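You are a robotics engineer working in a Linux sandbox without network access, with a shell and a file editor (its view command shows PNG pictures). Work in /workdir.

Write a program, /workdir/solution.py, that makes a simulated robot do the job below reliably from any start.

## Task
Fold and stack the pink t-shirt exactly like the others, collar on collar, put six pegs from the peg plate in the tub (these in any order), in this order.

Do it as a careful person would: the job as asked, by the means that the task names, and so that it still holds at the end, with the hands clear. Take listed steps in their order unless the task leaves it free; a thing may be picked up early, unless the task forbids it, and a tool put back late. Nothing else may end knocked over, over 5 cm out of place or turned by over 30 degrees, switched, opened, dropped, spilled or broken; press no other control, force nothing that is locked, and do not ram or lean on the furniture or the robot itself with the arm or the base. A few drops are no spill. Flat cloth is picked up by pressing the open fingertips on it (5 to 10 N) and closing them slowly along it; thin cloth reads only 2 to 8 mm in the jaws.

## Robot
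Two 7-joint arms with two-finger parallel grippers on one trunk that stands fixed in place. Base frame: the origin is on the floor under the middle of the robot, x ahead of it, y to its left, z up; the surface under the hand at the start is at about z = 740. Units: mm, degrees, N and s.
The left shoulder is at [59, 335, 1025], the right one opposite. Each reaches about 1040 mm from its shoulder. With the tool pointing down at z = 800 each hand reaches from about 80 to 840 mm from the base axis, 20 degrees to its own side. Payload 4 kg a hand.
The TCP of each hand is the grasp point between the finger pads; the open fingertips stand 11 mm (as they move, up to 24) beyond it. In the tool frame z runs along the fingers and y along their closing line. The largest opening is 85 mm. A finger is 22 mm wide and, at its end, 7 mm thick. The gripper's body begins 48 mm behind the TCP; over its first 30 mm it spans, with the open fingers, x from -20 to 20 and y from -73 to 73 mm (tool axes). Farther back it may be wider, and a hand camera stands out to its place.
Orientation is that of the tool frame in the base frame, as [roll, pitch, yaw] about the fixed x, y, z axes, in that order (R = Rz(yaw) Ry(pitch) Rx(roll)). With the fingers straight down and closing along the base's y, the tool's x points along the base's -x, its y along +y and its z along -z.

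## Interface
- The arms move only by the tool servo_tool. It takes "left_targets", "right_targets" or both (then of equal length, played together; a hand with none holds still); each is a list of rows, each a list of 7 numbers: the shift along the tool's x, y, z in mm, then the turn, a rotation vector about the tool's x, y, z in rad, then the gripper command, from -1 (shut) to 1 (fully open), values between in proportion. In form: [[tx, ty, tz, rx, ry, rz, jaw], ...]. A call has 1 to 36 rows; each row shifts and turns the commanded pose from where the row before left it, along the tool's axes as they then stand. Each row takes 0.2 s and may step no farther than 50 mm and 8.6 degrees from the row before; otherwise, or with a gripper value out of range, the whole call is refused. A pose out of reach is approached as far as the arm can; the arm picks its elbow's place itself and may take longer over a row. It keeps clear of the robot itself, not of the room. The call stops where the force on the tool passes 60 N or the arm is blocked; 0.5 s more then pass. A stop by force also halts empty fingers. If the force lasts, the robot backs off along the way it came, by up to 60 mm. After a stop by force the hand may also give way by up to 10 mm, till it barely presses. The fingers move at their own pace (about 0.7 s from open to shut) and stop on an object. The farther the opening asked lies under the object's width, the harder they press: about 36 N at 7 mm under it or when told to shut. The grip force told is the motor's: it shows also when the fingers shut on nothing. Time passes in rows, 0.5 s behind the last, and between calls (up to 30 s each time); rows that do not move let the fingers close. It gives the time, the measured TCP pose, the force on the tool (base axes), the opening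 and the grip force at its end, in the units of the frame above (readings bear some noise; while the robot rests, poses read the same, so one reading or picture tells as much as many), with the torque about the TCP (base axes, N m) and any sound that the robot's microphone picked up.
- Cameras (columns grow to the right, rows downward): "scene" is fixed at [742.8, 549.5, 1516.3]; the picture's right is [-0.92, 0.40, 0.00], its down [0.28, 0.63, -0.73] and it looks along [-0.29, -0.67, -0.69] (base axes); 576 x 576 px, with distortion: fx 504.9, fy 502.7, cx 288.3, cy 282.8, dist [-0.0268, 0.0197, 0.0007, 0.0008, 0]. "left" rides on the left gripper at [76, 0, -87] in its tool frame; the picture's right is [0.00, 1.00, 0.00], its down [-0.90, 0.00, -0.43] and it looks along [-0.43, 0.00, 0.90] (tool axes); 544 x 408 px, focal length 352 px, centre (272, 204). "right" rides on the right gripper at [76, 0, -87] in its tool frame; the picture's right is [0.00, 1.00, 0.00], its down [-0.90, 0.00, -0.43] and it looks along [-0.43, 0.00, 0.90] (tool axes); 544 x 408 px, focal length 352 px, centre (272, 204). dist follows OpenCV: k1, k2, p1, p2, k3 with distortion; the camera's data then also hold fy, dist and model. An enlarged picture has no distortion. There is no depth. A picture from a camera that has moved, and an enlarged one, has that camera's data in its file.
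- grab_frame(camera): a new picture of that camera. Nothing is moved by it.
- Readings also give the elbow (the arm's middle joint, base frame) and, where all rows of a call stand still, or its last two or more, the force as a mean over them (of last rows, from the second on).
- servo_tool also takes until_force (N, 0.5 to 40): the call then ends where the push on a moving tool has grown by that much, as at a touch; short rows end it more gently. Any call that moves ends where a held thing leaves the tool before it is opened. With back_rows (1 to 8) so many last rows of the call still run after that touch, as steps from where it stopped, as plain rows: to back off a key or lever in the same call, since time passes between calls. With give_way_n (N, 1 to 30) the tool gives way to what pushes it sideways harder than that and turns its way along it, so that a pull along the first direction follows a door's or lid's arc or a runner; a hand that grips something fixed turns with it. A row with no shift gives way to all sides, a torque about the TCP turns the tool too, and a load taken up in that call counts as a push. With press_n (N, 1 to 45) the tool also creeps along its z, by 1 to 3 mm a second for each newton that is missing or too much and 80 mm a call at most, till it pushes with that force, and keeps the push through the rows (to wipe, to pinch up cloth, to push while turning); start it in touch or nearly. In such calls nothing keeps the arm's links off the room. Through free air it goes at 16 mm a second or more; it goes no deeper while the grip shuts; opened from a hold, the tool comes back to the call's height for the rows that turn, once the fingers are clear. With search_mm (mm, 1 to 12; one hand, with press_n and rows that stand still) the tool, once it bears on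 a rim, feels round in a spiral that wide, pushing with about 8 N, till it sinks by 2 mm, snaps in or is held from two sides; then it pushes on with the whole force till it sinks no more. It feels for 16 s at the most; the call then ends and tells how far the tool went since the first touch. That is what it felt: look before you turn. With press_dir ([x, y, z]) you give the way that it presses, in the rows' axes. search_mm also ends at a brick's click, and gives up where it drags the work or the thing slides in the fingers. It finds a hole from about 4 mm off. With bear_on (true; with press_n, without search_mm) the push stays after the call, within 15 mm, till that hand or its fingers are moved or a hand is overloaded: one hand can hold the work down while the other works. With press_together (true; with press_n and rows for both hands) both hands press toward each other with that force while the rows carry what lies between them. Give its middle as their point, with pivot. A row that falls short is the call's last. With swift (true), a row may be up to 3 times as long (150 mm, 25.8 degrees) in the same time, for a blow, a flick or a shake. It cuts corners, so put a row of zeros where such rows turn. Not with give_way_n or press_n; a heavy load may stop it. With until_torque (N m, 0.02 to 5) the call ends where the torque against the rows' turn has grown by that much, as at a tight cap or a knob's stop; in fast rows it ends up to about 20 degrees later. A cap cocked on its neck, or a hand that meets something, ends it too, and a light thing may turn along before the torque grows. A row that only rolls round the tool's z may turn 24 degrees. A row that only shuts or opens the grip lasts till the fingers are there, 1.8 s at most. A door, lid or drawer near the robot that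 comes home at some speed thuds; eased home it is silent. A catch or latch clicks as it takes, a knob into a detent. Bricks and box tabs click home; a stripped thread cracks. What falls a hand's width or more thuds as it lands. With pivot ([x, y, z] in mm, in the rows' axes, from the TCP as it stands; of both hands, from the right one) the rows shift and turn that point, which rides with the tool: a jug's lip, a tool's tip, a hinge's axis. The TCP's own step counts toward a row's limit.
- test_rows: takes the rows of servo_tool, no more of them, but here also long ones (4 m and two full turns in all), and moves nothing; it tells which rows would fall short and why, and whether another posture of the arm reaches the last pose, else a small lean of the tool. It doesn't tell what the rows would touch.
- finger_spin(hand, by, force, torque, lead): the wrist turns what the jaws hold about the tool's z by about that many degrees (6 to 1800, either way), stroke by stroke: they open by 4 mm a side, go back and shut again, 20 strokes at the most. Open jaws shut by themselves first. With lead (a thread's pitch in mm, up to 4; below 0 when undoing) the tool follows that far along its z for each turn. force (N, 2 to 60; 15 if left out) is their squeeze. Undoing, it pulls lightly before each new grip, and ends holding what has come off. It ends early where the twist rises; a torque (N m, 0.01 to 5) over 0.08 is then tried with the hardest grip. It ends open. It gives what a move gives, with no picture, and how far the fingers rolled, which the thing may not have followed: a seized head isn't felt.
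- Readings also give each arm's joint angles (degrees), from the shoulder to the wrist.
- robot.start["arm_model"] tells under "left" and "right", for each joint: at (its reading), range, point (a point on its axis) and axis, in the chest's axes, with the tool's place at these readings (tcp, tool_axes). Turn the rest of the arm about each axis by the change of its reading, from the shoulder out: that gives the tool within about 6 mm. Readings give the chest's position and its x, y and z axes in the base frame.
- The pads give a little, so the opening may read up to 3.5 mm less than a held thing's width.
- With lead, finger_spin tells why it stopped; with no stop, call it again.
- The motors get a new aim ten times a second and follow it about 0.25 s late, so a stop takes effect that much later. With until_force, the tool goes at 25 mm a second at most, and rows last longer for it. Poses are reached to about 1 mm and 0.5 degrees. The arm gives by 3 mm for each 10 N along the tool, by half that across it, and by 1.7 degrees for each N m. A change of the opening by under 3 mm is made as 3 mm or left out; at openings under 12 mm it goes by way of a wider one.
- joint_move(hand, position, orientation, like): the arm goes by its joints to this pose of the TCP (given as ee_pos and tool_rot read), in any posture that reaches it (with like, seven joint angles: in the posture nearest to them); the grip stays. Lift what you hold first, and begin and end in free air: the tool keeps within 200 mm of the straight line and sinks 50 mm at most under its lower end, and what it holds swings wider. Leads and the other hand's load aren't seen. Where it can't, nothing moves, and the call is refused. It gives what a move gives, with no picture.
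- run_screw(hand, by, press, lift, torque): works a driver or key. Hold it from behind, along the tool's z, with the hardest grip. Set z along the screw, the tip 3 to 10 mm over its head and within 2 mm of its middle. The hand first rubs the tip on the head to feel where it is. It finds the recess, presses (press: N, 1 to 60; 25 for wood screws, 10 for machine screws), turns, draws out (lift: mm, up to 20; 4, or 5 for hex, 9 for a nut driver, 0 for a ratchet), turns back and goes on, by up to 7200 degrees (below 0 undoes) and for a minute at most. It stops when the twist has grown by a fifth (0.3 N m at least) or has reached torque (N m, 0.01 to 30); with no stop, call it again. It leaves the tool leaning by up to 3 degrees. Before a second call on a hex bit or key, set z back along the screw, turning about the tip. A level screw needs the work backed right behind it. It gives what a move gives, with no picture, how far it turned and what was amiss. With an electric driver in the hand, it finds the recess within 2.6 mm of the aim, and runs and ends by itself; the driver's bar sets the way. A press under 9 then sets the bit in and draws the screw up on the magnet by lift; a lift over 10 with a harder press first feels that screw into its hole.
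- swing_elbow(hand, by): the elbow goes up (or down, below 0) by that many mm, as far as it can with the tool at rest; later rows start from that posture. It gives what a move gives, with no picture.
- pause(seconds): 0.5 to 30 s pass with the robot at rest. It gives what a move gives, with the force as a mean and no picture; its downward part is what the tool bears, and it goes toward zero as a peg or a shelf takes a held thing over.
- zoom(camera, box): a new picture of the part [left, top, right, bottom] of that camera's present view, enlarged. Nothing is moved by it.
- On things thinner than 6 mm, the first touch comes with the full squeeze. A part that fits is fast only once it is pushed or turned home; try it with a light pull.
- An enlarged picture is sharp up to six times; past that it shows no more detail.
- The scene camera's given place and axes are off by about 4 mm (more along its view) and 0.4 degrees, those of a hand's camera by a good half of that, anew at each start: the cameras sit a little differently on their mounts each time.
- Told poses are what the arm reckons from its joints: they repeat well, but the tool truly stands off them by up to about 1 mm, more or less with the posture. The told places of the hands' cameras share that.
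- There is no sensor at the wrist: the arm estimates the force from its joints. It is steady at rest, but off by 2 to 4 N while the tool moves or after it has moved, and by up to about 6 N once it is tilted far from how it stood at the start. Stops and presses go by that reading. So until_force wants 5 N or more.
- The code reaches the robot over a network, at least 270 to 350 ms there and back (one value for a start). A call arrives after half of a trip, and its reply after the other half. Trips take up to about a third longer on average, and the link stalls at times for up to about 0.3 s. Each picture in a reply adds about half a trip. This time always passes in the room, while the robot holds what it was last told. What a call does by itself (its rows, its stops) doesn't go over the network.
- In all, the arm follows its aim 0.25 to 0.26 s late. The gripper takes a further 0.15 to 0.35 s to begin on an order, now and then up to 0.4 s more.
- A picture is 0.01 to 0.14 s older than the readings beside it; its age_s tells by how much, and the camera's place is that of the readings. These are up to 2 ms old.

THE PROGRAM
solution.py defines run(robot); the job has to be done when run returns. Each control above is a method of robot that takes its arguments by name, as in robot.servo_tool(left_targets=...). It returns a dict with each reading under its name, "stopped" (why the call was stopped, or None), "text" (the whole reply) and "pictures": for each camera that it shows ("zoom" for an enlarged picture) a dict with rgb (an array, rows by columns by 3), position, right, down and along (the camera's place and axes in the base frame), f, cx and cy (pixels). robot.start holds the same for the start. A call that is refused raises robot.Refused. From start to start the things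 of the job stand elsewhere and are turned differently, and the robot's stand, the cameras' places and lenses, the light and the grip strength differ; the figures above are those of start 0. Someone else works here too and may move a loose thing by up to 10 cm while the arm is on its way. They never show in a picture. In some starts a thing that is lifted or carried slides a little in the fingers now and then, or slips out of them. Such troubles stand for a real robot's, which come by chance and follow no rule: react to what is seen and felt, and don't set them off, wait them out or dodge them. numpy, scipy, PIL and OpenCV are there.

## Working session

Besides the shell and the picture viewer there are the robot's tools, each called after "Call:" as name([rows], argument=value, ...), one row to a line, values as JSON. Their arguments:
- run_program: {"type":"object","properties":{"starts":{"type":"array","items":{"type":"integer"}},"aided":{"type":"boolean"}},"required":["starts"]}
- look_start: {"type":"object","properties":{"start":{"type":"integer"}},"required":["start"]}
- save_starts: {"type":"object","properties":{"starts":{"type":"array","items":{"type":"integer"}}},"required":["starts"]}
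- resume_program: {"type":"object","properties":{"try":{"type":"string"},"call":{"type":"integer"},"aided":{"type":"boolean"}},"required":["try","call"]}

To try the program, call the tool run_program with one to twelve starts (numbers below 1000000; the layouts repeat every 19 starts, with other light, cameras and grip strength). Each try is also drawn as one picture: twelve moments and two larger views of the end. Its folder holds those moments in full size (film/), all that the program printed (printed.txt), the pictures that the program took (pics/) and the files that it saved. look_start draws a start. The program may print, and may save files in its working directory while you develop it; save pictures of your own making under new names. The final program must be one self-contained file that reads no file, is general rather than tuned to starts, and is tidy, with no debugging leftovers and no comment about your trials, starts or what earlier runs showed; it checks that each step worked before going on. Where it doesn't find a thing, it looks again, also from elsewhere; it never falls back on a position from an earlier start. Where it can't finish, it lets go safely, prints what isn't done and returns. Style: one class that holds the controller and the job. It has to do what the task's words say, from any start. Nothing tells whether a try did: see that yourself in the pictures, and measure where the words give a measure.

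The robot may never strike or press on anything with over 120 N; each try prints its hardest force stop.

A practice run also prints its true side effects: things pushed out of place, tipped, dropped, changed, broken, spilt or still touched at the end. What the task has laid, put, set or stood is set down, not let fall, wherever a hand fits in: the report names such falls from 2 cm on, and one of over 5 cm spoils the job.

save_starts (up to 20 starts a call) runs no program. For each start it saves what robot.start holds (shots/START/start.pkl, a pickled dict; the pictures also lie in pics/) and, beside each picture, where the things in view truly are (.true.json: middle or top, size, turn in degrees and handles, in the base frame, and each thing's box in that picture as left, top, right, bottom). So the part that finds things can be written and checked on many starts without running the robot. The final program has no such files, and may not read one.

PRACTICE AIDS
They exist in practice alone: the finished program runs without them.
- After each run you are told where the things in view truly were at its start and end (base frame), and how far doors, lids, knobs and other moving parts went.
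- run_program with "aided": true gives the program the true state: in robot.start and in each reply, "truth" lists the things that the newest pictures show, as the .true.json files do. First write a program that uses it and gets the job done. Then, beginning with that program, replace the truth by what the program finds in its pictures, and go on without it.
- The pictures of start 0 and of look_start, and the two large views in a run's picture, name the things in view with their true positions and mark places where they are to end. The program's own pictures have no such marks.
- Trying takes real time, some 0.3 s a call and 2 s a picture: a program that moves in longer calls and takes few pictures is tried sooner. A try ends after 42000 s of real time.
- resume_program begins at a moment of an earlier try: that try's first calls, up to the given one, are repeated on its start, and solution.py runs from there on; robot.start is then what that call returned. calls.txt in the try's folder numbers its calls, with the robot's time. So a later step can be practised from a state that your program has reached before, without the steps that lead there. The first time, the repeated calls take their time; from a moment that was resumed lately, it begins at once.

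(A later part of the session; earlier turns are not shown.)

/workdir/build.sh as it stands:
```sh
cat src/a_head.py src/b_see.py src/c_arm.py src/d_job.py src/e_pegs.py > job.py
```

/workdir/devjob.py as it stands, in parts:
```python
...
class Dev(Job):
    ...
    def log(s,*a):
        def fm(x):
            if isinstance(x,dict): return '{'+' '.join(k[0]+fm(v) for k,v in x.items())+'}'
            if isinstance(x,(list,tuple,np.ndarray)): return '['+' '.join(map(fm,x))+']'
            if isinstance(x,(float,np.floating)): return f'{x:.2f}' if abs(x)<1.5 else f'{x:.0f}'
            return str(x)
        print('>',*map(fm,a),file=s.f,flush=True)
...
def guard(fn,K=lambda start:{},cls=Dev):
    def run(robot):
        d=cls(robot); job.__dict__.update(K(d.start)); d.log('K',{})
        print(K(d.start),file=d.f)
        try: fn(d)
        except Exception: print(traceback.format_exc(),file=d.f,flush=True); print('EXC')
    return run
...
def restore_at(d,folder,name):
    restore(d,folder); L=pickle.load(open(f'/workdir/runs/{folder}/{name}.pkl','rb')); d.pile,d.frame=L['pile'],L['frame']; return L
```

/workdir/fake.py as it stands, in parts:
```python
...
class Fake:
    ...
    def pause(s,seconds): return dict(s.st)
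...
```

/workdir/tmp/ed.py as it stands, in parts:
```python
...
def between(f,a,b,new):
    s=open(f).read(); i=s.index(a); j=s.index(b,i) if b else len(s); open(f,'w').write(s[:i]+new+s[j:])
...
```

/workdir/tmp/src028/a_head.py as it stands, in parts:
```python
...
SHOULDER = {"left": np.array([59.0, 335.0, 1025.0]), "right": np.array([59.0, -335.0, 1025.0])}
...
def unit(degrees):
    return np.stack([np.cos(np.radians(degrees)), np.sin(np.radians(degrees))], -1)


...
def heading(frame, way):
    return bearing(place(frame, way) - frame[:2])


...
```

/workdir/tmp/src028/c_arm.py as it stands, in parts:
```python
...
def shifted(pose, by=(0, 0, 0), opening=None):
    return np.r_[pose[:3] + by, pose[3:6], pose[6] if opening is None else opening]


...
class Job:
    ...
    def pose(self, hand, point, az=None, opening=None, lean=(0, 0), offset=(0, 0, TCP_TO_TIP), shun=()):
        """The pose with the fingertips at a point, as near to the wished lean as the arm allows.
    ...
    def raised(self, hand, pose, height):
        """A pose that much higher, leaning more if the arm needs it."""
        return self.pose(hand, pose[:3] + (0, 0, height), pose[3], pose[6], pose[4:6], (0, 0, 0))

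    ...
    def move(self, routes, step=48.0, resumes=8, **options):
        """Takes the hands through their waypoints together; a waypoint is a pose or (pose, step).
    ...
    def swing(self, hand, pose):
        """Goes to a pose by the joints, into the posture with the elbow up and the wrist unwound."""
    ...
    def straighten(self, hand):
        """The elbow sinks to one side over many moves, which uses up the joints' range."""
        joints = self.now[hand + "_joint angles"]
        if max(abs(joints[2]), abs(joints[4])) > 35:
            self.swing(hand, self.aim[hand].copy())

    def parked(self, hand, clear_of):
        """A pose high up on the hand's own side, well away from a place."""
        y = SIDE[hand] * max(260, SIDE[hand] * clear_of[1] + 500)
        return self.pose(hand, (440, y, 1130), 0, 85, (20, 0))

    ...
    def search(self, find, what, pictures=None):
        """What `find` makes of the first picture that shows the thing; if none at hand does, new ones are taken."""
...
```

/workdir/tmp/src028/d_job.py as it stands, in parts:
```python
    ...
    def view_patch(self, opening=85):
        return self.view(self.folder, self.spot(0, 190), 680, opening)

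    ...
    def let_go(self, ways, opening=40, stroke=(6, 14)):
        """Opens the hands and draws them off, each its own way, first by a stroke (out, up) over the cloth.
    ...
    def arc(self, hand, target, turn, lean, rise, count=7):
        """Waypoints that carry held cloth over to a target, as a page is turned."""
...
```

```bash
cd /workdir && wc runs/028_start305/log.txt && cut -c1-260 runs/028_start305/log.txt | head -150
```

```text
  231  4479 20366 runs/028_start305/log.txt
{}
  1   12 t  7.3 jo survey.swing         |l 480 400 1310 F 0 0 -1 o85.1 J -28 -9 -13 18 
  2   27 t 16.7 jo survey.swing         |r 480 -200 1309 F 0 -1 -2 o85.1 J 15 -12 16 -26 
  3 PIC p00_survey 
  4 PIC p01_survey 
  5   34 t 18.9 se survey.see_pile.alone |l 480 400 1309 F 0 4 -1 o85.1 J -28 -9 -13 18 |r 480 -200 1309 F 0 -1 -1 o85.1 J 15 -12 16 -26 
  6   39 t 22.1 se survey.see_pile.alone |l 431 260 1152 F -1 2 0 o85.1 J -20 -30 1 -11 |r 378 -644 1113 F 0 0 -2 o85.1 J -11 59 -34 76 
  7   45 t 26.1 jo survey.see_pile.alone.straighte.swing |r 378 -644 1114 F 1 2 0 o85.1 J -65 -6 -22 64 
  8 PIC p02_survey 
  9   48 t 27.6 se survey.see_pile.alone |l 432 260 1153 F -1 0 0 o85.1 J -20 -30 1 -11 |r 378 -644 1114 F 1 2 0 o85.1 J -65 -6 -22 64 
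 10   51 t 28.8 se survey.see_pile.alone |l 431 260 1153 F -1 1 0 o85.1 J -20 -30 1 -11 |r 366 -703 1114 F -2 -1 -1 o85.1 J -68 -4 -23 69 
 11 PIC p03_survey 
 12   56 t 31.0 se survey.alone         |l 432 260 1153 F -1 1 1 o85.1 J -20 -30 1 -11 |r 367 -702 1114 F -1 -1 -2 o85.1 J -68 -4 -23 69 
 13   62 t 34.0 se survey.alone         |l 432 260 1153 F -1 1 -1 o85.1 J -20 -30 1 -11 |r 432 -318 1307 F -1 0 -1 o0.0 J -47 -40 -6 4 
 14   68 t 36.6 jo survey.alone.straighte.swing |r 432 -319 1307 F -1 0 -1 o0.0 J -13 -13 -1 0 
 15 PIC p04_survey 
 16   72 t 38.2 se survey.alone         |l 432 260 1153 F -1 0 -1 o85.1 J -20 -30 1 -11 |r 432 -319 1308 F -1 0 -1 o0.0 J -14 -13 -1 0 
 17   76 t 40.0 se survey.alone         |l 432 260 1153 F -1 0 -1 o85.1 J -20 -30 1 -11 |r 433 -319 1307 F -1 0 -1 o85.1 J -14 -13 -1 0 
 18 PIC p05_survey 
 19   82 t 42.4 se draw_out_.alone      |l 432 260 1153 F -1 0 -1 o85.1 J -20 -30 1 -11 |r 433 -319 1307 F -1 0 -1 o85.1 J -14 -13 -1 0 
 20   88 t 45.0 se draw_out_.alone      |l 431 434 1153 F 0 1 1 o85.1 J -30 -7 -8 24 |r 691 -66 1102 F 1 -2 -1 o85.1 J 20 -20 27 -36 
 21 PIC p06_draw_out_heap 
 22  273 t 53.5 se draw_out_            |r 766 -63 825 F -1 0 -1 o7.7 J 13 -15 36 -28 
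 23  359 t 55.9 se draw_out_            |r 707 -68 1130 F 0 1 -3 o7.7 J 7 -30 24 -15 
 24  501 t 60.5 se draw_out_            |r 368 -297 1105 F 0 0 -1 o7.2 J -8 -14 0 -96 
 25  581 t 63.3 se draw_out_            |r 649 -298 810 F -2 0 0 o7.2 J -2 -11 10 -100 
 26  623 t 65.9 se draw_out_.let_go     |r 648 -298 874 F -1 0 -2 o70.7 J -2 -11 9 -99 
 27  626 t 66.9 se see_shirt.alone      |l 431 434 1153 F -1 0 0 o85.1 J -30 -7 -8 23 |r 649 -298 921 F 0 0 -1 o70.7 J -2 -11 8 -98 
 28  634 t 70.7 se see_shirt.alone      |l 431 260 1152 F 0 1 -2 o85.1 J -17 -28 2 -12 |r 408 -333 1308 F 0 0 -1 o85.1 J -24 -17 -6 6 
 29 PIC p07_see_shirt 
> touch {l[32 0.00 0.00] r[-34 0.00 -0.00]} 11
 30  646 t 75.2 se spread_by.pinch      |l 429 -211 847 F -1 2 -1 o40.0 J 46 -27 24 -99 |r 454 -407 848 F 0 1 0 o40.3 J -22 -14 11 -33 
 31  674 t 78.5 se spread_by.pinch      |l 428 -211 784 F 0 3 -2 o40.0 J 46 -26 25 -100 |r 455 -408 784 F -1 1 -1 o40.3 J -19 -11 13 -35 
 32  782 t 82.0 se spread_by.pinch      |l 435 -221 769 F 0 2 9 o4.0 J 47 -26 26 -100 |r 463 -399 767 F -1 1 11 o4.0 J -18 -10 13 -36 
 33  892 t 85.6 se spread_by.lay_with_  |l 558 -236 1177 F 0 0 0 o3.5 J 55 -17 44 -99 |r 561 -424 1181 F 0 1 -2 o4.0 J -31 -19 -5 -20 
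 34 1046 t 91.4 se spread_by.lay_with_  |l 562 -131 1180 F 0 2 0 o3.5 J 46 -20 35 -86 |r 562 -531 1182 F -1 0 -2 o4.0 J -41 -14 -11 -4 
> spread 400 [0.40 2 -0.20] [-0.70 0.50 -2]
 35 1181 t 95.5 se spread_by.lay_with_  |l 269 -187 777 F 0 4 -1 o3.2 J 53 -27 28 -121 |r 270 -477 778 F -1 0 0 o4.0 J -27 8 -6 6 
 36 1229 t 97.5 se spread_by.lay_with_.let_go |l 250 -167 842 F 0 3 1 o40.3 J 52 -30 26 -121 |r 252 -496 843 F -2 0 -1 o40.0 J -29 11 -2 8 
 37 1234 t 98.9 se see_shirt.alone      |l 250 -168 920 F 0 0 0 o40.3 J 51 -32 22 -118 |r 252 -495 921 F -1 0 1 o40.0 J -27 12 2 4 
 38 1244 t102.8 se see_shirt.alone      |l 432 260 1153 F 1 1 -1 o84.8 J 0 -12 3 -13 |r 408 -333 1308 F 0 -1 -2 o85.1 J -12 -8 -3 3 
 39 PIC p08_see_shirt 
> touch {l[-45 11 -11] r[-135 -0.00 -0.00]} 29
 40 1261 t109.4 se turn_over.pinch      |l 595 -199 848 F 0 0 0 o40.0 J 37 -23 24 -10 |r 574 -489 848 F -1 0 -2 o40.0 J -12 10 -8 -112 
 41 1273 t113.4 se turn_over.pinch      |l 595 -199 786 F 1 0 0 o40.0 J 37 -23 27 -12 |r 574 -490 785 F -1 0 0 o40.0 J -13 8 -8 -112 
 42 1328 t116.5 se turn_over.pinch      |l 589 -207 768 F -1 -1 6 o2.9 J 37 -23 27 -13 |r 569 -483 767 F -1 2 10 o3.5 J -12 8 -8 -111 
 43 1442 t121.1 se turn_over.lay_with_  |l 683 -188 1225 F 0 -1 0 o2.9 J 38 -32 49 78 |r 687 -469 1231 F 0 1 -3 o3.2 J -22 -13 0 -33 
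 44 1470 t122.2 se turn_over.lay_with_  |l 682 -183 1226 F -2 1 -1 o2.9 J 37 -32 49 78 |r 687 -473 1232 F 1 1 -2 o3.2 J -23 -13 0 -32 
> spread 284 [-2 0.60 -1.30] [0.60 0.60 -2]
 45 1570 t127.1 se turn_over.lay_with_  |l 267 -190 773 F 1 2 2 o2.4 J 50 -36 36 41 |r 269 -474 773 F 0 3 0 o3.2 J -31 2 4 -17 
 46 1605 t129.3 se turn_over.lay_with_.let_go |l 249 -171 836 F 0 1 0 o40.3 J 48 -39 33 41 |r 251 -492 837 F 0 2 -2 o40.3 J -39 -2 6 -13 
 47 1609 t131.2 se see_shirt.alone      |l 249 -171 919 F -1 1 1 o40.3 J 47 -41 29 44 |r 251 -492 921 F -2 0 -1 o40.3 J -40 -2 3 -10 
 48 1618 t136.0 se see_shirt.alone      |l 432 260 1152 F 1 1 -2 o85.1 J 6 -7 4 -14 |r 408 -332 1308 F 0 0 -1 o85.1 J -24 -17 -5 5 
 49 PIC p09_see_shirt 
> fit [-11 -8 -2] 4 4 2
> touch {r[38 -6 -5]} 11
 50 1628 t140.3 se fold_hem_.pinch      |r 262 -195 849 F -1 0 -2 o40.3 J 4 -38 20 -19 
 51 1638 t144.4 se fold_hem_.pinch      |r 262 -196 785 F -3 1 0 o40.3 J 14 -27 32 -30 
 52 1698 t147.7 se fold_hem_.pinch      |r 273 -208 766 F -3 2 21 o7.7 J 13 -23 36 -29 
> hem tip [141 427] -52 held 112 409
 53 1795 t152.1 se fold_hem_.carry_ove  |r 274 -278 774 F -1 2 -1 o4.0 J -64 -45 9 -13 
 54 1828 t154.1 se fold_hem_.carry_ove.let_go |r 273 -300 839 F -1 1 -1 o28.0 J -75 -55 3 -12 
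 55 1830 t155.3 se fold_hem_.carry_ove.track.see_shirt.alone |l 432 260 1152 F 0 4 0 o85.1 J 7 -7 4 -14 |r 273 -300 919 F -2 0 0 o28.0 J -87 -70 -5 -12 
 56 1835 t158.4 se fold_hem_.carry_ove.track.see_shirt.alone |l 432 260 1152 F -1 2 -1 o85.1 J 7 -7 4 -14 |r 408 -333 1307 F 0 0 -1 o85.1 J -122 -135 13 -9 
 57 1845 t165.2 jo fold_hem_.carry_ove.track.see_shirt.alone.straighte.swing |r 409 -332 1307 F -1 0 -2 o85.1 J -9 -6 -2 3 
 58 PIC p10_fold_hem_corner 
> track [-1.39 0.22 -0.00]
> edges [174 239 197 119 92]
> touch {r[-8 36 -5]} 21
 59 1855 t169.1 se fold_slee.pinch      |r 541 -108 848 F 0 0 -2 o39.7 J 57 24 72 -116 
 60 1862 t172.4 se fold_slee.pinch      |r 540 -108 786 F 2 0 -2 o39.7 J 74 53 67 -123 
 61 1904 t175.1 se fold_slee.pinch      |r 539 -123 768 F -1 2 13 o2.4 J 76 58 59 -118 
> sleeve tip [239 131] held 207 129 line 88
 62 1982 t178.7 se fold_slee.carry_ove  |r 563 -388 774 F -2 0 1 o2.4 J -8 42 110 -118 
 63 2016 t180.7 se fold_slee.carry_ove.let_go |r 561 -410 839 F 0 0 0 o27.5 J -9 45 113 -122 
 64 2019 t181.9 se fold_slee.carry_ove.track.see_shirt.alone |l 432 260 1152 F 0 1 0 o85.1 J 7 -7 4 -14 |r 562 -411 920 F -2 1 -1 o27.5 J -10 43 118 -129 
 65 2027 t186.3 se fold_slee.carry_ove.track.see_shirt.alone |l 432 260 1153 F 0 3 -1 o85.1 J 7 -7 4 -14 |r 408 -332 1307 F -1 0 -1 o85.1 J 86 139 143 -144 
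> REFUSED joint_move it found no way there; nothing moved
 66 2030 t187.6 se fold_slee.carry_ove.track.see_shirt.alone.straighte.swing |r 408 -332 1307 F -1 0 -1 o85.1 J 86 139 143 -144 
 67 PIC p11_fold_sleeve 
> track [2 -1.14 0.01]
> edges [83 87 88 85 83]
> touch {r[-36 -6 5]} 11
 68 2038 t191.3 se fold_hem_.pinch      |r 259 -472 847 F -1 -1 -1 o40.3 J 16 72 143 -133 
 69 2045 t194.6 se fold_hem_.pinch      |r 260 -471 784 F -1 -1 0 o40.3 J 6 59 127 -120 
 70 2091 t197.7 se fold_hem_.pinch      |r 270 -459 767 F -2 -2 18 o2.9 J 6 55 121 -119 
> hem tip [-161 417] 54 held -131 402
 71 2186 t202.3 se fold_hem_.carry_ove  |r 277 -355 775 F 0 1 -1 o2.9 J 74 58 145 -135 
 72 2214 t204.3 se fold_hem_.carry_ove.let_go |r 278 -333 840 F 0 -1 -4 o28.0 J 86 76 156 -138 
 73 2217 t205.6 se fold_hem_.carry_ove.track.see_shirt.alone |l 432 260 1153 F 1 3 1 o85.1 J 7 -7 4 -14 |r 278 -334 920 F 0 1 -1 o28.0 J 97 96 164 -134 
 74 2223 t209.5 se fold_hem_.carry_ove.track.see_shirt.alone |l 432 260 1153 F 0 2 1 o85.1 J 7 -7 4 -14 |r 409 -332 1307 F -1 0 -1 o85.1 J 82 139 140 -142 
> REFUSED joint_move it found no way there; nothing moved
 75 2228 t210.8 se fold_hem_.carry_ove.track.see_shirt.alone.straighte.swing |r 409 -332 1307 F -1 0 -1 o85.1 J 82 140 140 -142 
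 76 PIC p12_fold_hem_corner 
> track [-0.16 -0.49 -0.25]
> edges [175 232 193 119 94]
> touch {r[3 0.00 0.00]} 9
 77 2237 t214.6 se fold_slee.pinch      |r 526 -548 848 F 0 0 0 o40.3 J 10 66 128 -111 
 78 2248 t217.9 se fold_slee.pinch      |r 526 -548 784 F -1 2 -1 o40.3 J 8 62 123 -108 
 79 2301 t221.2 se fold_slee.pinch      |r 527 -530 767 F -2 1 10 o3.5 J 10 60 121 -108 
> sleeve tip [-232 134] held -195 140 line 89
 80 2383 t224.8 se fold_slee.carry_ove  |r 559 -286 783 F 0 1 -3 o3.2 J 61 85 138 -166 
 81 2423 t226.8 se fold_slee.carry_ove.let_go |r 560 -265 848 F 0 0 -2 o28.5 J 62 92 139 -163 
 82 2426 t228.2 se fold_slee.carry_ove.track.see_shirt.alone |l 432 260 1153 F -1 0 -1 o85.1 J 7 -7 4 -14 |r 560 -265 920 F -1 -1 -2 o28.5 J 62 95 143 -160 
 83 2433 t231.2 se fold_slee.carry_ove.track.see_shirt.alone |l 432 260 1153 F -1 0 0 o85.1 J 7 -7 4 -14 |r 408 -333 1307 F 0 0 -2 o84.8 J 88 139 144 -145 
> REFUSED joint_move it found no way there; nothing moved
 84 2437 t232.5 se fold_slee.carry_ove.track.see_shirt.alone.straighte.swing |r 408 -333 1307 F 0 0 -2 o84.8 J 88 139 144 -145 
 85 PIC p13_fold_sleeve 
> track [-0.72 0.18 -0.07]
> edges [89 88 85 82 75]
> touch {l[-93 -0.37 -8] r[-93 1.47 32]} 31
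 86 2452 t238.1 se fold_in_h.pinch_end.pinch |l 255 -248 939 F 0 0 1 o40.0 J 52 -37 26 3 |r 245 -380 934 F -1 1 0 o39.7 J 12 98 143 -162  left hand ou:row 17 (row 17: the arm would meet the other arm; short by 16.0 mm and 3.0 degrees)
 87 2456 t239.7 se fold_in_h.pinch_end.pinch |l 250 -263 847 F -1 1 -1 o40.0 J 54 -36 30 2 |r 245 -380 848 F 1 2 1 o39.7 J 2 83 131 -151 
 88 2481 t243.0 se fold_in_h.pinch_end.pinch |l 250 -263 784 F 0 1 0 o40.0 J 54 -33 32 0 |r 245 -380 786 F -1 1 0 o39.7 J -4 73 120 -143 
 89 2567 t246.4 se fold_in_h.pinch_end.pinch |l 261 -266 768 F 2 2 9 o5.1 J 54 -32 33 0 |r 256 -382 769 F 1 0 21 o6.1 J -4 70 116 -143 
> half left 49 417 80 0
> half right -52 417 80 0
 90 2697 t251.4 se fold_in_h            |l 478 -278 890 F -2 -1 0 o4.5 J 60 2 8 30 |r 444 -394 891 F 0 2 -2 o3.5 J 12 79 110 -175  right hand o:row 10 (row 10: the arm would meet the other arm; short by 28.0 mm and 2.0 degrees)
 91 2715 t252.4 se fold_in_h            |l 491 -278 885 F -1 0 -2 o4.5 J 60 3 9 30 |r 451 -394 890 F -1 2 -1 o3.5 J 12 79 109 -175  right hand o:row 1 (row 1: the arm would meet the other arm; short by 22.0 mm and 2.0 degrees)
 92 2732 t253.4 se fold_in_h            |l 497 -279 882 F -2 -1 -1 o4.5 J 60 3 9 31 |r 454 -394 889 F 0 2 -1 o3.5 J 12 79 108 -176  right hand o:row 1 (row 1: the arm would meet the other arm; short by 21.0 mm and 2.0 degrees)
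 93 2755 t254.7 se fold_in_h            |l 500 -279 881 F -2 -2 1 o4.5 J 59 3 9 31 |r 455 -395 889 F 0 3 -1 o3.5 J 12 79 108 -176  right hand o:row 1 (row 1: the arm would meet the other arm; short by 21.0 mm and 2.0 degrees)
 94 2774 t255.7 se fold_in_h            |l 501 -279 880 F -3 -1 1 o4.5 J 60 3 10 31 |r 457 -394 889 F 1 2 -1 o3.5 J 12 79 108 -176  right hand o:row 1 (row 1: the arm would meet the other arm; short by 21.0 mm and 2.0 degrees)
 95 2791 t256.7 se fold_in_h            |l 502 -279 879 F -3 -2 0 o4.5 J 60 3 10 31 |r 458 -394 887 F 1 2 -1 o3.5 J 12 80 107 -176  right hand o:row 1 (row 1: the arm would meet the other arm; short by 20.0 mm and 2.0 degrees)
 96 2811 t257.7 se fold_in_h            |l 502 -280 879 F -3 -2 0 o4.5 J 59 3 10 31 |r 458 -394 887 F 1 2 -1 o3.5 J 12 80 107 -176  right hand o:row 1 (row 1: the arm would meet the other arm; short by 21.0 mm and 2.0 degrees)
 97 2833 t258.7 se fold_in_h            |l 503 -279 880 F -3 -2 1 o4.5 J 59 3 9 31 |r 458 -394 887 F 1 2 -1 o3.5 J 12 80 107 -176  right hand o:row 1 (row 1: the arm would meet the other arm; short by 21.0 mm and 2.0 degrees)
 98 2858 t259.8 se fold_in_h            |l 503 -279 880 F -3 -2 1 o4.5 J 59 3 9 31 |r 458 -394 887 F 1 2 -1 o3.5 J 12 80 107 -176  right hand o:row 1 (row 1: the arm would meet the other arm; short by 21.0 mm and 2.0 degrees)
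RELEASE 3, in move
    return self.move({hand: path[done + (not stopped):] for hand, path in paths.items()}, step, resumes - 1, **options)
           ~~~~~~~~~^^^^^^^^^^^^^^^^^^^^^^^^^^^^^^^^^^^^^^^^^^^^^^^^^^^^^^^^^^^^^^^^^^^^^^^^^^^^^^^^^^^^^^^^^^^^^^^^^^^
  File "solution.py", line 453, in move
    return self.move({hand: path[done + (not stopped):] for hand, path in paths.items()}, step, resumes - 1, **options)
           ~~~~~~~~~^^^^^^^^^^^^^^^^^^^^^^^^^^^^^^^^^^^^^^^^^^^^^^^^^^^^^^^^^^^^^^^^^^^^^^^^^^^^^^^^^^^^^^^^^^^^^^^^^^^
  [Previous line repeated 5 more times]
  File "solution.py", line 452, in move
    raise Mishap("a place was out of reach")
<run_path>.Mishap: a place was out of reach

 99 3033 t265.4 se release              |l 503 -280 783 F -2 0 2 o4.5 J 60 4 10 28 |r 458 -395 780 F -1 2 4 o3.5 J 7 68 95 -165 stopped in row 3 (right hand): the force on the tool changed by as much as was asked; the commanded 
100 3161 t268.9 se release.let_go       |l 503 -279 846 F 0 1 1 o30.4 J 59 3 10 30 |r 458 -394 843 F 0 2 0 o30.4 J 10 75 102 -171 
101 3169 t270.2 se do_pegs.see_tub.alone |l 504 -282 864 F 0 0 2 o30.4 J 59 3 10 30 |r 458 -394 859 F 0 0 -1 o30.4 J 10 76 104 -173 stopped in row 2 (left hand): the arm was blocked (arm near the other arm); the commanded pose is no left hand ou:row 2 (row 2: 
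102 3179 t274.7 se do_pegs.see_tub.alone |l 432 483 1158 F 1 0 0 o85.1 J 19 46 -6 28 |r 517 -32 1209 F 1 0 -1 o85.1 J 71 136 100 -175  right hand o:row 18 (row 18: joint 6, 7 at its end (1 is at the shoulder); short by 21.0 mm and 4.0 degrees)
103 3187 t278.4 jo do_pegs.see_tub.alone.straighte.swing |l 432 483 1157 F 0 0 0 o85.1 J -26 3 -9 31 
104 3218 t292.0 jo do_pegs.see_tub.alone.straighte.swing |r 517 -32 1208 F 0 -1 -1 o85.1 J 47 8 12 -42 
105 PIC p14_do_pegs 
106 3223 t293.5 se do_pegs.see_pegs.alone |l 432 483 1157 F 1 1 1 o85.1 J -26 3 -9 31 |r 517 -32 1208 F 0 -1 -1 o85.1 J 47 8 12 -42 
107 3227 t295.3 se do_pegs.see_pegs.alone |l 432 422 1153 F 0 2 -1 o85.1 J -21 -2 -7 21 |r 342 -77 1151 F 1 -1 -2 o85.1 J 59 0 22 -62 
108 PIC p15_do_pegs 
> pegs 6 right
109 3235 t298.1 se do_pegs.take_peg     |r 414 -80 893 F 1 0 0 o31.2 J 37 2 -1 -12 
110 PIC p16_do_pegs 
```

```bash
cd /workdir && grep -c REFUSED runs/02[058]*/log.txt runs/019*/log.txt | grep -v ':0'; grep -l swing_elbow -r --include=*.py . | head; ls runs/028_start305 | head -20; sed -n 55,70p runs/028_start305/calls.txt | cut -c1-300; cat devjob.py
```

```text
runs/028_start305/log.txt:3
calls.txt
film
film.png
log.txt
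p00_survey.pkl
p01_survey.pkl
p02_survey.pkl
p03_survey.pkl
p04_survey.pkl
p05_survey.pkl
p06_draw_out_heap.pkl
p07_see_shirt.pkl
p08_see_shirt.pkl
p09_see_shirt.pkl
p10_fold_hem_corner.pkl
p11_fold_sleeve.pkl
p12_fold_hem_corner.pkl
p13_fold_sleeve.pkl
p14_do_pegs.pkl
p15_do_pegs.pkl
55 155.3 s servo_tool
56 158.4 s servo_tool
57 165.2 s joint_move
58 165.5 s grab_frame
59 169.1 s servo_tool
60 172.4 s servo_tool
61 175.1 s servo_tool
62 178.7 s servo_tool
63 180.7 s servo_tool
64 181.9 s servo_tool
65 186.3 s servo_tool
66 187.6 s servo_tool
67 187.9 s grab_frame
68 191.3 s servo_tool
69 194.6 s servo_tool
70 197.7 s servo_tool
import os,re,time,pickle,traceback,sys,numpy as np,cv2
from job import *
import job
class Spy:
    def __init__(s,robot,d): s.r=robot; s.d=d; s.Refused=robot.Refused; s.start=robot.start
    def __getattr__(s,n):
        def call(**k):
            try: r=getattr(s.r,n)(**k)
            except s.Refused as e: s.d.log('REFUSED',n,str(e)[:200]); raise
            s.d.after(n,k,r); return r
        return call
def stage():
    f=sys._getframe(); names=[]
    while f:
        if f.f_code.co_filename.endswith('job.py') and 'devjob' not in f.f_code.co_filename: names.append(f.f_code.co_name)
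        f=f.f_back
    return [n for n in names[::-1] if n not in('run','do_shirt','move','picture','view_patch','view','retry','<lambda>','flatten','fold_sides','<listcomp>','<dictcomp>')]
class Dev(Job):
    def __init__(s,robot,K=None):
        s.t0=time.time(); s.f=open('log.txt','a'); s.start=int(re.search(r'start(\d+)',os.getcwd()).group(1)); s.np=0; s.nc=0; s.truth={}; s.raw=robot
        Job.__init__(s,Spy(robot,s))
    def log(s,*a):
        def fm(x):
            if isinstance(x,dict): return '{'+' '.join(k[0]+fm(v) for k,v in x.items())+'}'
            if isinstance(x,(list,tuple,np.ndarray)): return '['+' '.join(map(fm,x))+']'
            if isinstance(x,(float,np.floating)): return f'{x:.2f}' if abs(x)<1.5 else f'{x:.0f}'
            return str(x)
        print('>',*map(fm,a),file=s.f,flush=True)
    def after(s,n,k,l):
        s.nc+=1; st=stage(); i=lambda v:' '.join(str(int(round(x))) for x in v)
        for t in l.get('truth') or []: s.truth[t['name']]=t
        if n in('grab_frame','zoom'):
            p=next(iter(l['pictures'].values())); name=f'p{s.np:02d}_{st[0] if st else "dev"}'; s.np+=1
            pickle.dump({'pic':p,'truth':l.get('truth'),'plan':s.plan,'pile':s.pile,'frame':s.frame,'stage':st},open(name+'.pkl','wb'))
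            t=s.truth.get('pink t-shirt'); print(f'{s.nc:3d} PIC',name,('C '+', '.join(i(c) for c in t['own_corners']+[t['neck'],t['centre']])+f" top{t['top_z']:.0f} open{t['lies_open']}") if t and 'peg' not in name else '',file=s.f,flush=True); return
        msg=[(l['stopped'] or '')[:100]]+[k[:12]+':'+str(v)[:140] for k,v in l.items() if 'out of reach' in k or 'sound' in k]
        hs=[h for h in HANDS if h+'_targets' in k or k.get('hand')==h] or HANDS
        print(f"{s.nc:3d} {time.time()-s.t0:4.0f} t{l['time_s']:5.1f} {n[:2]} {'.'.join(x[:9] for x in st):20}",*(f"|{h[0]} {i(l[h+'_ee_pos'])} F {i(l[h+'_contact_force'])} o{l[h+'_opening']:.1f} J {i(l[h+'_joint angles'][::2])}" for h in hs),*msg,file=s.f,flush=True)
    def release(s):
        print('RELEASE',traceback.format_exc()[-700:],file=s.f,flush=True); Job.release(s)
    def peek(s,X,half=170):
        from vis import project
        p=s.raw.start['pictures'].get('scene') or s.raw.grab_frame(camera='scene')['pictures']['scene']; c=project(p,np.array(X,float)); r=half*p['f']/norm(np.array(X)-p['position'])
        if np.isfinite(c).all():
            c=np.clip(c,r,575-r); s.robot.zoom(camera='scene',box=[int(v) for v in (c[0]-r,c[1]-r,c[0]+r,c[1]+r)])
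    def peek_hang(s):
        t=(s.tip('left')+s.tip('right'))/2; s.peek(t-(0,0,100),220)
def guard(fn,K=lambda start:{},cls=Dev):
    def run(robot):
        d=cls(robot); job.__dict__.update(K(d.start)); d.log('K',{})
        print(K(d.start),file=d.f)
        try: fn(d)
        except Exception: print(traceback.format_exc(),file=d.f,flush=True); print('EXC')
    return run
def restore(d,folder):
    """dev only: rebuild what the survey of an earlier try found"""
    import glob
    D=[pickle.load(open(f,'rb')) for f in sorted(glob.glob(f'/workdir/runs/{folder}/p*survey.pkl'))]
    for x in D: d.chart(x['pic'])
    L=pickle.load(open(sorted(glob.glob(f'/workdir/runs/{folder}/p*see_shirt.pkl'))[0],'rb'))
    d.plan,d.pile=L['plan'],L['pile']; d.folder=d.best_hand(*(d.spot(u,v) for u in(-150,150) for v in(100,400)))
def restore_at(d,folder,name):
    restore(d,folder); L=pickle.load(open(f'/workdir/runs/{folder}/{name}.pkl','rb')); d.pile,d.frame=L['pile'],L['frame']; return L
```

```bash
cd /workdir && sed -n 258,290p src/d_job.py; python3 - <<'E'
import pickle,glob
f=sorted(glob.glob('shots/*/start.pkl'))[0]
s=pickle.load(open(f,'rb'))
import pprint
pprint.pprint(s['arm_model']['right'],width=200)
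E
```

```text
    def side_corner(self, side, down, among):
        return corner(self.ring, unit(heading(self.frame, (side, down))), among(local(self.frame, self.ring)[:, 1]))

    def carry_over(self, side, target, height, turn, lean):
        """Turns the held part of one side over onto the shirt's back and lets go."""
        hand, over = self.folder, unit(heading(self.frame, (-side, 0)))
        self.move({hand: self.arc(hand, np.r_[place(self.frame, target), TABLE + height], turn, -lean * over, 0.36)}, 35)
        self.let_go({hand: over}, 28)
        self.track(lambda u, v: side * u < 55)
        self.log("edges", [self.edge(side, v) for v in (60, 130, 200, 300, 400)])

    def fold_hem_corner(self, side, crease):
        tip, inward = self.side_corner(side, 0.7, lambda v: v > 300)
        self.pinch({self.folder: (tip + 16 * inward, bearing(inward), -70 * side)})
        u, v = local(self.frame, self.tip(self.folder)[:2])
        self.log("hem tip", local(self.frame, tip), bearing(inward), "held", u, v)
        self.carry_over(side, (side * (2 * crease - 4) - u, v - 5), 16, -70 * side, 35)
        if self.edge(side, 420) > crease + 40:
            raise Miss("a corner of the hem did not stay folded")

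    def fold_sleeve(self, side, crease, reach):
        """`reach` tells how far out the sleeve's tip would lie if it were smoothed."""
        tip = local(self.frame, self.side_corner(side, 0, lambda v: v < 260)[0])
        self.pinch({self.folder: (place(self.frame, tip + (-13 * side, 4)), heading(self.frame, (-side, 0.1)), 0)}, slack=60)
        u, v = local(self.frame, self.tip(self.folder)[:2])
        self.log("sleeve tip", tip, "held", u, v, "line", crease)
        self.carry_over(side, (side * (2 * crease - reach) + tip[0] - u, v - SLEEVE_PULL), 18 if side > 0 else 26, 0, 45)
        if max(self.edge(side, v) for v in range(60, 260, 25)) > crease + 45:
            raise Miss("a sleeve did not stay folded")

    def fold_sides(self):
        """Folds each side in, the hem first. The second crease makes up half of what the first is off."""
{'at': [1.69, 18.13, -34.85, 80.07, 10.35, 84.94, 143.89],
 'axis': [[0.0, 0.0, 1.0], [-0.0295, 0.9996, 0.0], [-0.311, -0.0092, -0.9504], [-0.5671, 0.8042, 0.1778], [-0.8049, -0.5869, 0.0876], [-0.5893, 0.8079, -0.0012], [-0.0012, 0.0006, 1.0]],
 'point': [[60.0, -330.0, -128.4], [60.2, -335.4, 0.0], [125.8, -339.8, 199.9], [187.6, -332.8, 401.0], [351.7, -205.3, 383.9], [436.9, -143.0, 374.6], [437.0, -142.9, 207.1]],
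 'range': [[-175.0, 175.0], [-126.0, 126.0], [-175.0, 175.0], [2.0, 145.0], [-175.0, 175.0], [-117.0, 117.0], [-175.0, 175.0]],
 'slides': [False, False, False, False, False, False, False],
 'tcp': [437.2, -143.0, 65.1],
 'tool_axes': [[-1.0, 0.0002, -0.0012], [0.0002, 1.0, -0.0006], [0.0012, -0.0006, -1.0]]}
```

```bash
cd /workdir && sh build.sh && cp solution.py tmp/solution028.py && cat > solution.py <<'E'
import sys; sys.path.insert(0,'/workdir')
from devjob import *
def go(d):
    L=restore_at(d,'028_start305','p10_fold_hem_corner')
    def show(t): d.log(t,d.now['right_joint angles'],'elbow',d.now['right_elbow'],d.now['right_ee_pos'],d.now['text'][:150].replace('\n',' '))
    for hand, y in (("left", 400), ("right", -200)):
        d.swing(hand, d.pose(hand, (494, y, 1290), 0, 85, (37, 0)))
    d.view_patch(); show('view')
    view=d.aim['right'].copy()
    for rep in range(2):
        t=np.array([539,-123,790,-8,36,-5,40.])
        d.move({'right':[d.raised('right',t,150),shifted(t,(0,0,60))]}); d.move({'right':t}); d.now=d.robot.pause(seconds=3); show('touch')
        over=unit(heading(d.frame,(-1,0)))
        d.move({'right':d.arc('right',np.array([563,-371,778.]),0,-45*over,0.36)},35); show('over')
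        d.let_go({'right':over},28)
        d.move({'right':d.raised('right',d.aim['right'],60)}); show('low')
        d.move({'right':view}); show('view')
        if rep==0:
            try: d.swing('right',view.copy())
            except Exception as e: d.log('exc',e)
            show('after swing')
        for by in (300,300):
            try: d.now=d.robot.swing_elbow(hand='right',by=by)
            except d.robot.Refused as e: d.log('ref',e)
            show('elbow')
        d.straighten('right'); show('straight')
run=guard(go)
E
```

```text
(no output)
```

Call:
run_program(starts=[1], aided=true)

```text
start 1: the program ran to its end; ended at 71 s after 32 calls; force stops 0; side effects: none; picture: runs/029_start1/film.png
truly, at the start (base frame, mm): pink t-shirt middle [765.0, -65.0, 772.0], its own corners (two of the hem, then the upper outer ends) [[844.0, -64.0, 741.0], [771.0, -69.0, 741.0], [719.0, 36.0, 741.0], [817.0, -144.0, 741.0]], the middle of its top edge [682.0, -39.0, 745.0], 21% lying open; peg middle [393.0, -45.0, 752.0], turned -165.0 degrees; tub top [590.0, -16.0, 744.0], turned -11.0 degrees; peg middle [389.0, -6.0, 752.0], turned 18.0 degrees; peg middle [412.0, -79.0, 752.0], turned 21.0 degrees; peg middle [365.0, 66.0, 752.0], turned 16.0 degrees; peg middle [345.0, 100.0, 752.0], turned -162.0 degrees; peg middle [369.0, 27.0, 752.0], turned -158.0 degrees; grooved post middle [550.0, 315.0, 829.0], turned -90.0 degrees; grooved post middle [550.0, 365.0, 829.0], turned -90.0 degrees; corner knob middle [470.0, 310.0, 752.0], turned -90.0 degrees; grooved post middle [550.0, 415.0, 829.0], turned -90.0 degrees; corner knob middle [470.0, 365.0, 752.0], turned -90.0 degrees; top frame middle [350.0, 320.0, 745.0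], turned -90.0 degrees; corner knob middle [470.0, 420.0, 752.0], turned -90.0 degrees; tub middle [590.0, -16.0, 778.0], turned -11.0 degrees
truly, at the end (base frame, mm): pink t-shirt middle [765.0, -65.0, 772.0], its own corners (two of the hem, then the upper outer ends) [[844.0, -64.0, 741.0], [771.0, -69.0, 741.0], [719.0, 36.0, 741.0], [817.0, -144.0, 741.0]], the middle of its top edge [682.0, -39.0, 745.0], 21% lying open; peg middle [393.0, -45.0, 752.0], turned -165.0 degrees; tub top [590.0, -16.0, 744.0], turned -11.0 degrees; peg middle [389.0, -6.0, 752.0], turned 18.0 degrees; peg middle [412.0, -79.0, 752.0], turned 21.0 degrees; peg middle [365.0, 66.0, 752.0], turned 16.0 degrees; peg middle [345.0, 100.0, 752.0], turned -162.0 degrees; peg middle [369.0, 27.0, 752.0], turned -158.0 degrees; grooved post middle [550.0, 315.0, 829.0], turned -90.0 degrees; grooved post middle [550.0, 365.0, 829.0], turned -90.0 degrees; grooved post middle [550.0, 415.0, 829.0], turned -90.0 degrees; corner knob middle [470.0, 310.0, 752.0], turned -90.0 degrees; corner knob middle [470.0, 365.0, 752.0], turned -90.0 degrees; top frame middle [350.0, 320.0, 745.0], turned -90.0 degrees; corner knob middle [470.0, 420.0, 752.0], turned -90.0 degrees
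```

```bash
cd /workdir && cut -c1-250 runs/029_start1/log.txt
```

```text
> K {}
{}
  1   11 t  8.0 jo swing                |l 480 401 1309 F 0 1 0 o85.3 J -29 -10 -13 18 
  2   24 t 17.5 jo swing                |r 479 -200 1309 F -3 -1 1 o85.3 J 14 -14 16 -26 
  3   26 t 18.5 se alone                |l 480 400 1309 F -1 0 0 o85.3 J -29 -10 -13 18 |r 479 -200 1309 F -3 -1 1 o85.3 J 14 -14 16 -26 
  4   28 t 20.4 se alone                |l 431 260 1153 F 0 -1 0 o85.3 J -20 -31 1 -11 |r 407 -332 1307 F -2 0 2 o85.3 J 5 4 1 0 
  5 PIC p00_dev C 844 -64 741, 771 -69 741, 719 36 741, 817 -144 741, 682 -39 745, 765 -65 772 top851 open0.21
> view [5 -9 4 71 0.80 92 -0.30] elbow [-3 -341 1441] [407 -332 1307] time_s: 20.4 left_ee_pos: [431.1, 260.1, 1152.6] left_tool_rot: [-179.8, -19.9, 0.1] left_contact_force: [0.2, -0.8, -0.2] left_torque: [0.3, 0.04, 0.
  6   34 t 24.1 se                      |r 538 -123 850 F -2 0 1 o40.1 J 64 36 63 -108 
  7   36 t 25.3 se                      |r 539 -122 790 F -3 -1 2 o40.1 J 72 51 56 -110 
  8   40 t 29.1 pa                      |l 431 260 1153 F 0 -2 -1 o85.3 J -20 -30 1 -11 |r 539 -122 790 F -3 -1 2 o40.1 J 72 51 56 -110 
> touch [72 52 51 122 56 -12 -110] elbow [170 -11 1277] [539 -122 790] time_s: 29.1 left_ee_pos: [431.3, 260.5, 1153.1] left_tool_rot: [-179.9, -19.9, 0.1] left_contact_force: [0.0, -1.8, -0.9] left_mean force: [0.1, -1.8
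  9   46 t 33.2 se                      |r 562 -388 795 F 1 -1 2 o0.0 J -14 30 119 -123 
> over [-14 61 30 81 119 -87 -123] elbow [417 -423 1227] [562 -388 795] time_s: 33.2 left_ee_pos: [431.2, 260.6, 1153.1] left_tool_rot: [-179.9, -19.9, 0.1] left_contact_force: [0.5, 0.0, 0.2] left_torque: [0.12, 0.07, -0.
 10   49 t 35.2 se let_go               |r 561 -410 859 F 0 -2 2 o27.9 J -15 31 122 -127 
 11   51 t 36.4 se                      |r 562 -409 919 F 0 -2 0 o27.9 J -14 32 124 -132 
> low [-14 50 32 76 124 -98 -132] elbow [375 -418 1290] [562 -409 919] time_s: 36.4 left_ee_pos: [431.3, 260.4, 1153.1] left_tool_rot: [-179.9, -19.9, 0.1] left_contact_force: [0.5, 0.7, 0.1] left_torque: [-0.05, 0.03, -0
 12   56 t 39.8 se                      |r 409 -332 1306 F -2 -1 1 o85.3 J -22 -15 175 -176 
> view [-22 -8 -15 70 175 -93 -176] elbow [1.10 -313 1441] [409 -332 1306] time_s: 39.8 left_ee_pos: [431.3, 260.4, 1153.1] left_tool_rot: [-179.8, -19.9, 0.1] left_contact_force: [-1.3, 0.9, 0.2] left_torque: [-0.09, -0.18, 
> REFUSED joint_move it found no way there; nothing moved
 13   59 t 41.1 se swing                |r 408 -332 1307 F -2 -1 1 o85.3 J -21 -15 175 -176 
> after swing [-21 -8 -15 70 175 -93 -176] elbow [0.10 -313 1441] [408 -332 1307] time_s: 41.1 left_ee_pos: [431.3, 260.5, 1153.1] left_tool_rot: [-179.9, -19.9, 0.1] left_contact_force: [-0.9, 0.7, 0.5] left_mean force: [-0.93, 0.6
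 14   60 t 42.2 sw                      |r 408 -332 1307 F -2 -1 1 o85.3 J -21 -15 175 -176  right hand o:row 1
> elbow [-21 -8 -15 70 175 -93 -176] elbow [0.10 -313 1441] [408 -332 1307] time_s: 42.2 left_ee_pos: [431.3, 260.5, 1153.1] left_tool_rot: [-179.9, -19.9, 0.1] left_contact_force: [-1.0, 0.7, 0.6] left_torque: [-0.04, -0.16, 
 15   61 t 43.3 sw                      |r 408 -332 1307 F -2 -1 1 o85.3 J -21 -15 175 -176  right hand o:row 1
> elbow [-21 -8 -15 70 175 -93 -176] elbow [0.10 -313 1441] [408 -332 1307] time_s: 43.3 left_ee_pos: [431.3, 260.5, 1153.1] left_tool_rot: [-179.9, -19.9, 0.1] left_contact_force: [-1.1, 0.6, 0.4] left_torque: [-0.04, -0.17, 
> REFUSED joint_move it found no way there; nothing moved
 16   64 t 44.6 se straighte.swing      |r 408 -332 1307 F -2 -1 1 o85.3 J -21 -15 175 -176 
> straight [-21 -8 -15 70 175 -93 -176] elbow [0.10 -313 1441] [408 -332 1307] time_s: 44.6 left_ee_pos: [431.3, 260.4, 1153.1] left_tool_rot: [-179.9, -19.9, 0.1] left_contact_force: [-1.0, 0.6, 0.4] left_mean force: [-0.9, 0.62
 17   69 t 47.9 se                      |r 539 -123 850 F -2 -1 2 o40.1 J -101 -108 94 -146 
 18   72 t 49.2 se                      |r 539 -124 790 F -3 -2 2 o40.1 J -103 -113 75 -133 
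 19   76 t 53.0 pa                      |l 431 260 1153 F 1 0 2 o85.3 J -20 -30 1 -11 |r 539 -123 790 F -3 -2 2 o40.1 J -103 -113 75 -133 
> touch [-103 -63 -113 119 75 -28 -133] elbow [133 42 1209] [539 -123 790] time_s: 53.0 left_ee_pos: [431.3, 260.5, 1153.1] left_tool_rot: [-179.9, -19.9, 0.1] left_contact_force: [0.6, 0.0, 1.5] left_mean force: [0.64, -0.01
 20   82 t 56.6 se                      |r 560 -373 821 F 0 -1 1 o0.0 J -175 -104 92 -114  right hand o:row 13 (row 13: joint 1, 6 at its end (1 is at the shoulder); short by 9.0 mm and 1.0 degrees)
 21   84 t 57.6 se                      |r 561 -373 819 F 0 -1 2 o0.0 J -175 -104 92 -114  right hand o:row 1 (row 1: joint 1, 6 at its end (1 is at the shoulder); short by 28.0 mm and 4.0 degrees)
> over [-175 -76 -104 84 92 -117 -114] elbow [467 -283 1123] [561 -373 819] time_s: 57.6 left_ee_pos: [431.3, 260.5, 1153.0] left_tool_rot: [-179.9, -19.9, 0.1] left_contact_force: [-0.1, 1.0, -0.1] left_torque: [-0.13, 0.09, 
 22   86 t 59.1 se let_go               |r 560 -374 819 F 0 0 1 o27.9 J -175 -104 92 -114  right hand o:row 1 (row 1: joint 1, 6 at its end (1 is at the shoulder); short by 8.0 mm and 0.0 degrees)
 23   88 t 60.1 se let_go               |r 560 -376 819 F 0 0 2 o27.9 J -176 -104 92 -114  right hand o:row 1 (row 1: joint 1, 6 at its end (1 is at the shoulder); short by 7.0 mm and 0.0 degrees)
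 24   90 t 61.1 se let_go               |r 560 -377 820 F 0 0 2 o27.9 J -175 -104 92 -114  right hand o:row 1 (row 1: joint 1, 6 at its end (1 is at the shoulder); short by 10.0 mm and 0.0 degrees)
 25   92 t 62.4 se                      |r 560 -376 881 F 0 -2 1 o27.9 J -175 -104 98 -117 
> low [-175 -68 -104 83 98 -118 -117] elbow [450 -284 1177] [560 -376 881] time_s: 62.4 left_ee_pos: [431.4, 260.4, 1153.0] left_tool_rot: [-179.9, -19.9, 0.1] left_contact_force: [0.3, 1.7, -0.1] left_torque: [-0.39, 0.02, -
 26   96 t 65.4 se                      |r 410 -331 1308 F -2 -1 1 o85.3 J -107 -46 137 -141 
> view [-107 -26 -46 69 137 -109 -141] elbow [109 -145 1400] [410 -331 1308] time_s: 65.4 left_ee_pos: [431.3, 260.5, 1153.1] left_tool_rot: [-179.9, -19.9, 0.1] left_contact_force: [-0.9, 0.5, 0.1] left_torque: [0.03, 0.02, -0
 27   99 t 67.7 sw                      |r 410 -331 1308 F -2 -1 2 o85.3 J -69 -45 162 -164  right hand o:row 1
> elbow [-69 -12 -45 69 162 -96 -164] elbow [20 -246 1435] [410 -331 1308] time_s: 67.7 left_ee_pos: [431.3, 260.5, 1153.0] left_tool_rot: [-179.9, -19.9, 0.1] left_contact_force: [-0.9, 0.1, -0.2] left_torque: [0.02, -0.02, 
 28  101 t 69.7 sw                      |r 410 -331 1308 F -2 -2 0 o85.3 J -42 -30 171 -172  right hand o:row 1
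> elbow [-42 -9 -30 69 171 -94 -172] elbow [6 -290 1440] [410 -331 1308] time_s: 69.7 left_ee_pos: [431.3, 260.4, 1153.1] left_tool_rot: [-179.9, -19.9, 0.1] left_contact_force: [-0.5, 1.2, -1.0] left_torque: [-0.17, -0.03,
> REFUSED joint_move it found no way there; nothing moved
 29  103 t 71.0 se straighte.swing      |r 410 -331 1308 F -2 -2 0 o85.3 J -42 -30 171 -172 
> straight [-42 -9 -30 69 171 -94 -172] elbow [6 -290 1440] [410 -331 1308] time_s: 71.0 left_ee_pos: [431.3, 260.4, 1153.1] left_tool_rot: [-179.9, -19.9, 0.1] left_contact_force: [-0.5, 1.3, -0.9] left_mean force: [-0.58, 1.
```

```bash
cd /workdir && python3 - <<'E'
import glob,re
# how often is joint 5 beyond 90 before a straighten?
for f in sorted(glob.glob('runs/02[058]_*/log.txt')):
    L=open(f).read().split('\n'); last={}
    for l in L:
        if 'straighte' in l and ' jo ' in l:
            h=re.search(r'\|(\w)',l)[1]
            if h in last and abs(last[h][1][2])>80: print(f[5:17],l[:3],l.split()[4][:40] if len(l.split())>4 else '',h,last[h])
        for m in re.finditer(r'\|(\w) (-?\d+ -?\d+ -?\d+) F [^o]*o[\d.]+ J (-?\d+) (-?\d+) (-?\d+) (-?\d+)',l):
            last[m[1]]=(m[2],[int(m[k]) for k in(3,4,5,6)])
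E
python3 - <<'E'
import os; os.chdir('/workdir')
exec(open('tmp/ed.py').read())
print(open('tmp/ed.py').read())
E
```

```text
020_start229  66 fold_slee.carry_ove.track.see_shirt.alon r ('424 -340 1307', [-24, -17, 176, -175])
020_start230  63 fold_slee.carry_ove.track.see_shirt.alon r ('425 -324 1308', [-37, -30, 174, -175])
020_start230 107 stack.move_tray.slide_tra.alone.straight r ('597 -632 929', [-20, 41, 147, 107])
020_start230 125 stack.move_tray.see_pile.alone.straighte r ('375 -644 1113', [3, 101, 124, -84])
020_start230 137 stack.move_tray.see_pile.alone.straighte r ('372 -643 1117', [-19, 48, 150, -108])
020_start230 186 stack.move_tray.see_stack.alone.straight r ('359 -648 1110', [2, 97, 128, -84])
025_start268  63 fold_slee.carry_ove.track.see_shirt.alon r ('416 -316 1307', [-39, -31, 173, -175])
025_start296 113 stack.see_pile.alone.straighte.swing l ('429 259 1153', [97, 126, 146, -152])
025_start297  63 fold_slee.carry_ove.track.see_shirt.alon r ('408 -316 1307', [-35, -28, 173, -175])
028_start305 104 do_pegs.see_tub.alone.straighte.swing r ('517 -32 1209', [71, 136, 100, -175])
028_start316  63 fold_slee.carry_ove.track.see_shirt.alon r ('409 -317 1306', [-34, -27, 173, -175])
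def sub(f,a,b,n=1):
    s=open(f).read(); assert s.count(a)>=1,(f,a)
    if n==1: assert s.count(a)==1,(f,a,s.count(a))
    open(f,'w').write(s.replace(a,b))
def between(f,a,b,new):
    s=open(f).read(); i=s.index(a); j=s.index(b,i) if b else len(s); open(f,'w').write(s[:i]+new+s[j:])
A,B,C,D,E=[f'/workdir/src/{x}.py' for x in ('a_head','b_see','c_arm','d_job','e_pegs')]
```

```bash
cd /workdir && python3 - <<'E'
exec(open('tmp/ed.py').read())
between(C,'    def straighten(self, hand):','    def parked(','''    def straighten(self, hand):
        """Over many moves the elbow sinks to one side and the wrist may flip over, which uses up the joints' range."""
        joints, pose = self.now[hand + "_joint angles"], self.aim[hand].copy()
        if abs(joints[4]) > 90:  # a flipped wrist rolls back without a wide swing only while it is nearly straight
            ahead = np.r_[600, SHOULDER[hand][1], 1150, 0, 50, 0, pose[6]]
            with suppress(Mishap):
                self.move({hand: ahead}, resumes=0)
            self.swing(hand, ahead)
        if max(abs(joints[2]), abs(joints[4])) > 35:
            self.swing(hand, pose)

''')
E
sh build.sh; cat > solution.py <<'E'
import sys; sys.path.insert(0,'/workdir')
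from devjob import *
def go(d):
    L=restore_at(d,'028_start305','p10_fold_hem_corner')
    def show(t,h='right'): d.log(t,d.now[h+'_joint angles'],'elbow',d.now[h+'_elbow'],d.now[h+'_ee_pos'])
    for hand, y in (("left", 400), ("right", -200)):
        d.swing(hand, d.pose(hand, (494, y, 1290), 0, 85, (37, 0)))
    d.view_patch(); show('view')
    view=d.aim['right'].copy()
    def fold():
        t=np.array([539,-123,790,-8,36,-5,40.])
        d.move({'right':[d.raised('right',t,150),shifted(t,(0,0,60))]}); d.move({'right':t}); show('touch')
        over=unit(heading(d.frame,(-1,0)))
        d.move({'right':d.arc('right',np.array([563,-371,778.]),0,-45*over,0.36)},35); show('over')
        d.let_go({'right':over},28)
        d.move({'right':d.raised('right',d.aim['right'],60)}); show('low')
    for n in (1,2):
        for k in range(n):
            fold(); d.move({'right':view}); show('view')
        d.straighten('right'); show('straight')
    # the posture of 305: shoulder and wrist flipped
    fold()
    try:
        d.now=d.robot.swing_elbow(hand='right',by=-120); show('elbow')
    except d.robot.Refused as e: d.log(e)
    d.move({'right':view}); show('view')
    d.straighten('right'); show('straight')
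    fold(); pile=d.pose('right',(597,-632,905),0,85,(10,0))
    d.move({'right':view}); d.move({'right':pile}); show('pile'); d.straighten('right'); show('straight')
run=guard(go)
E
```

```text
(no output)
```

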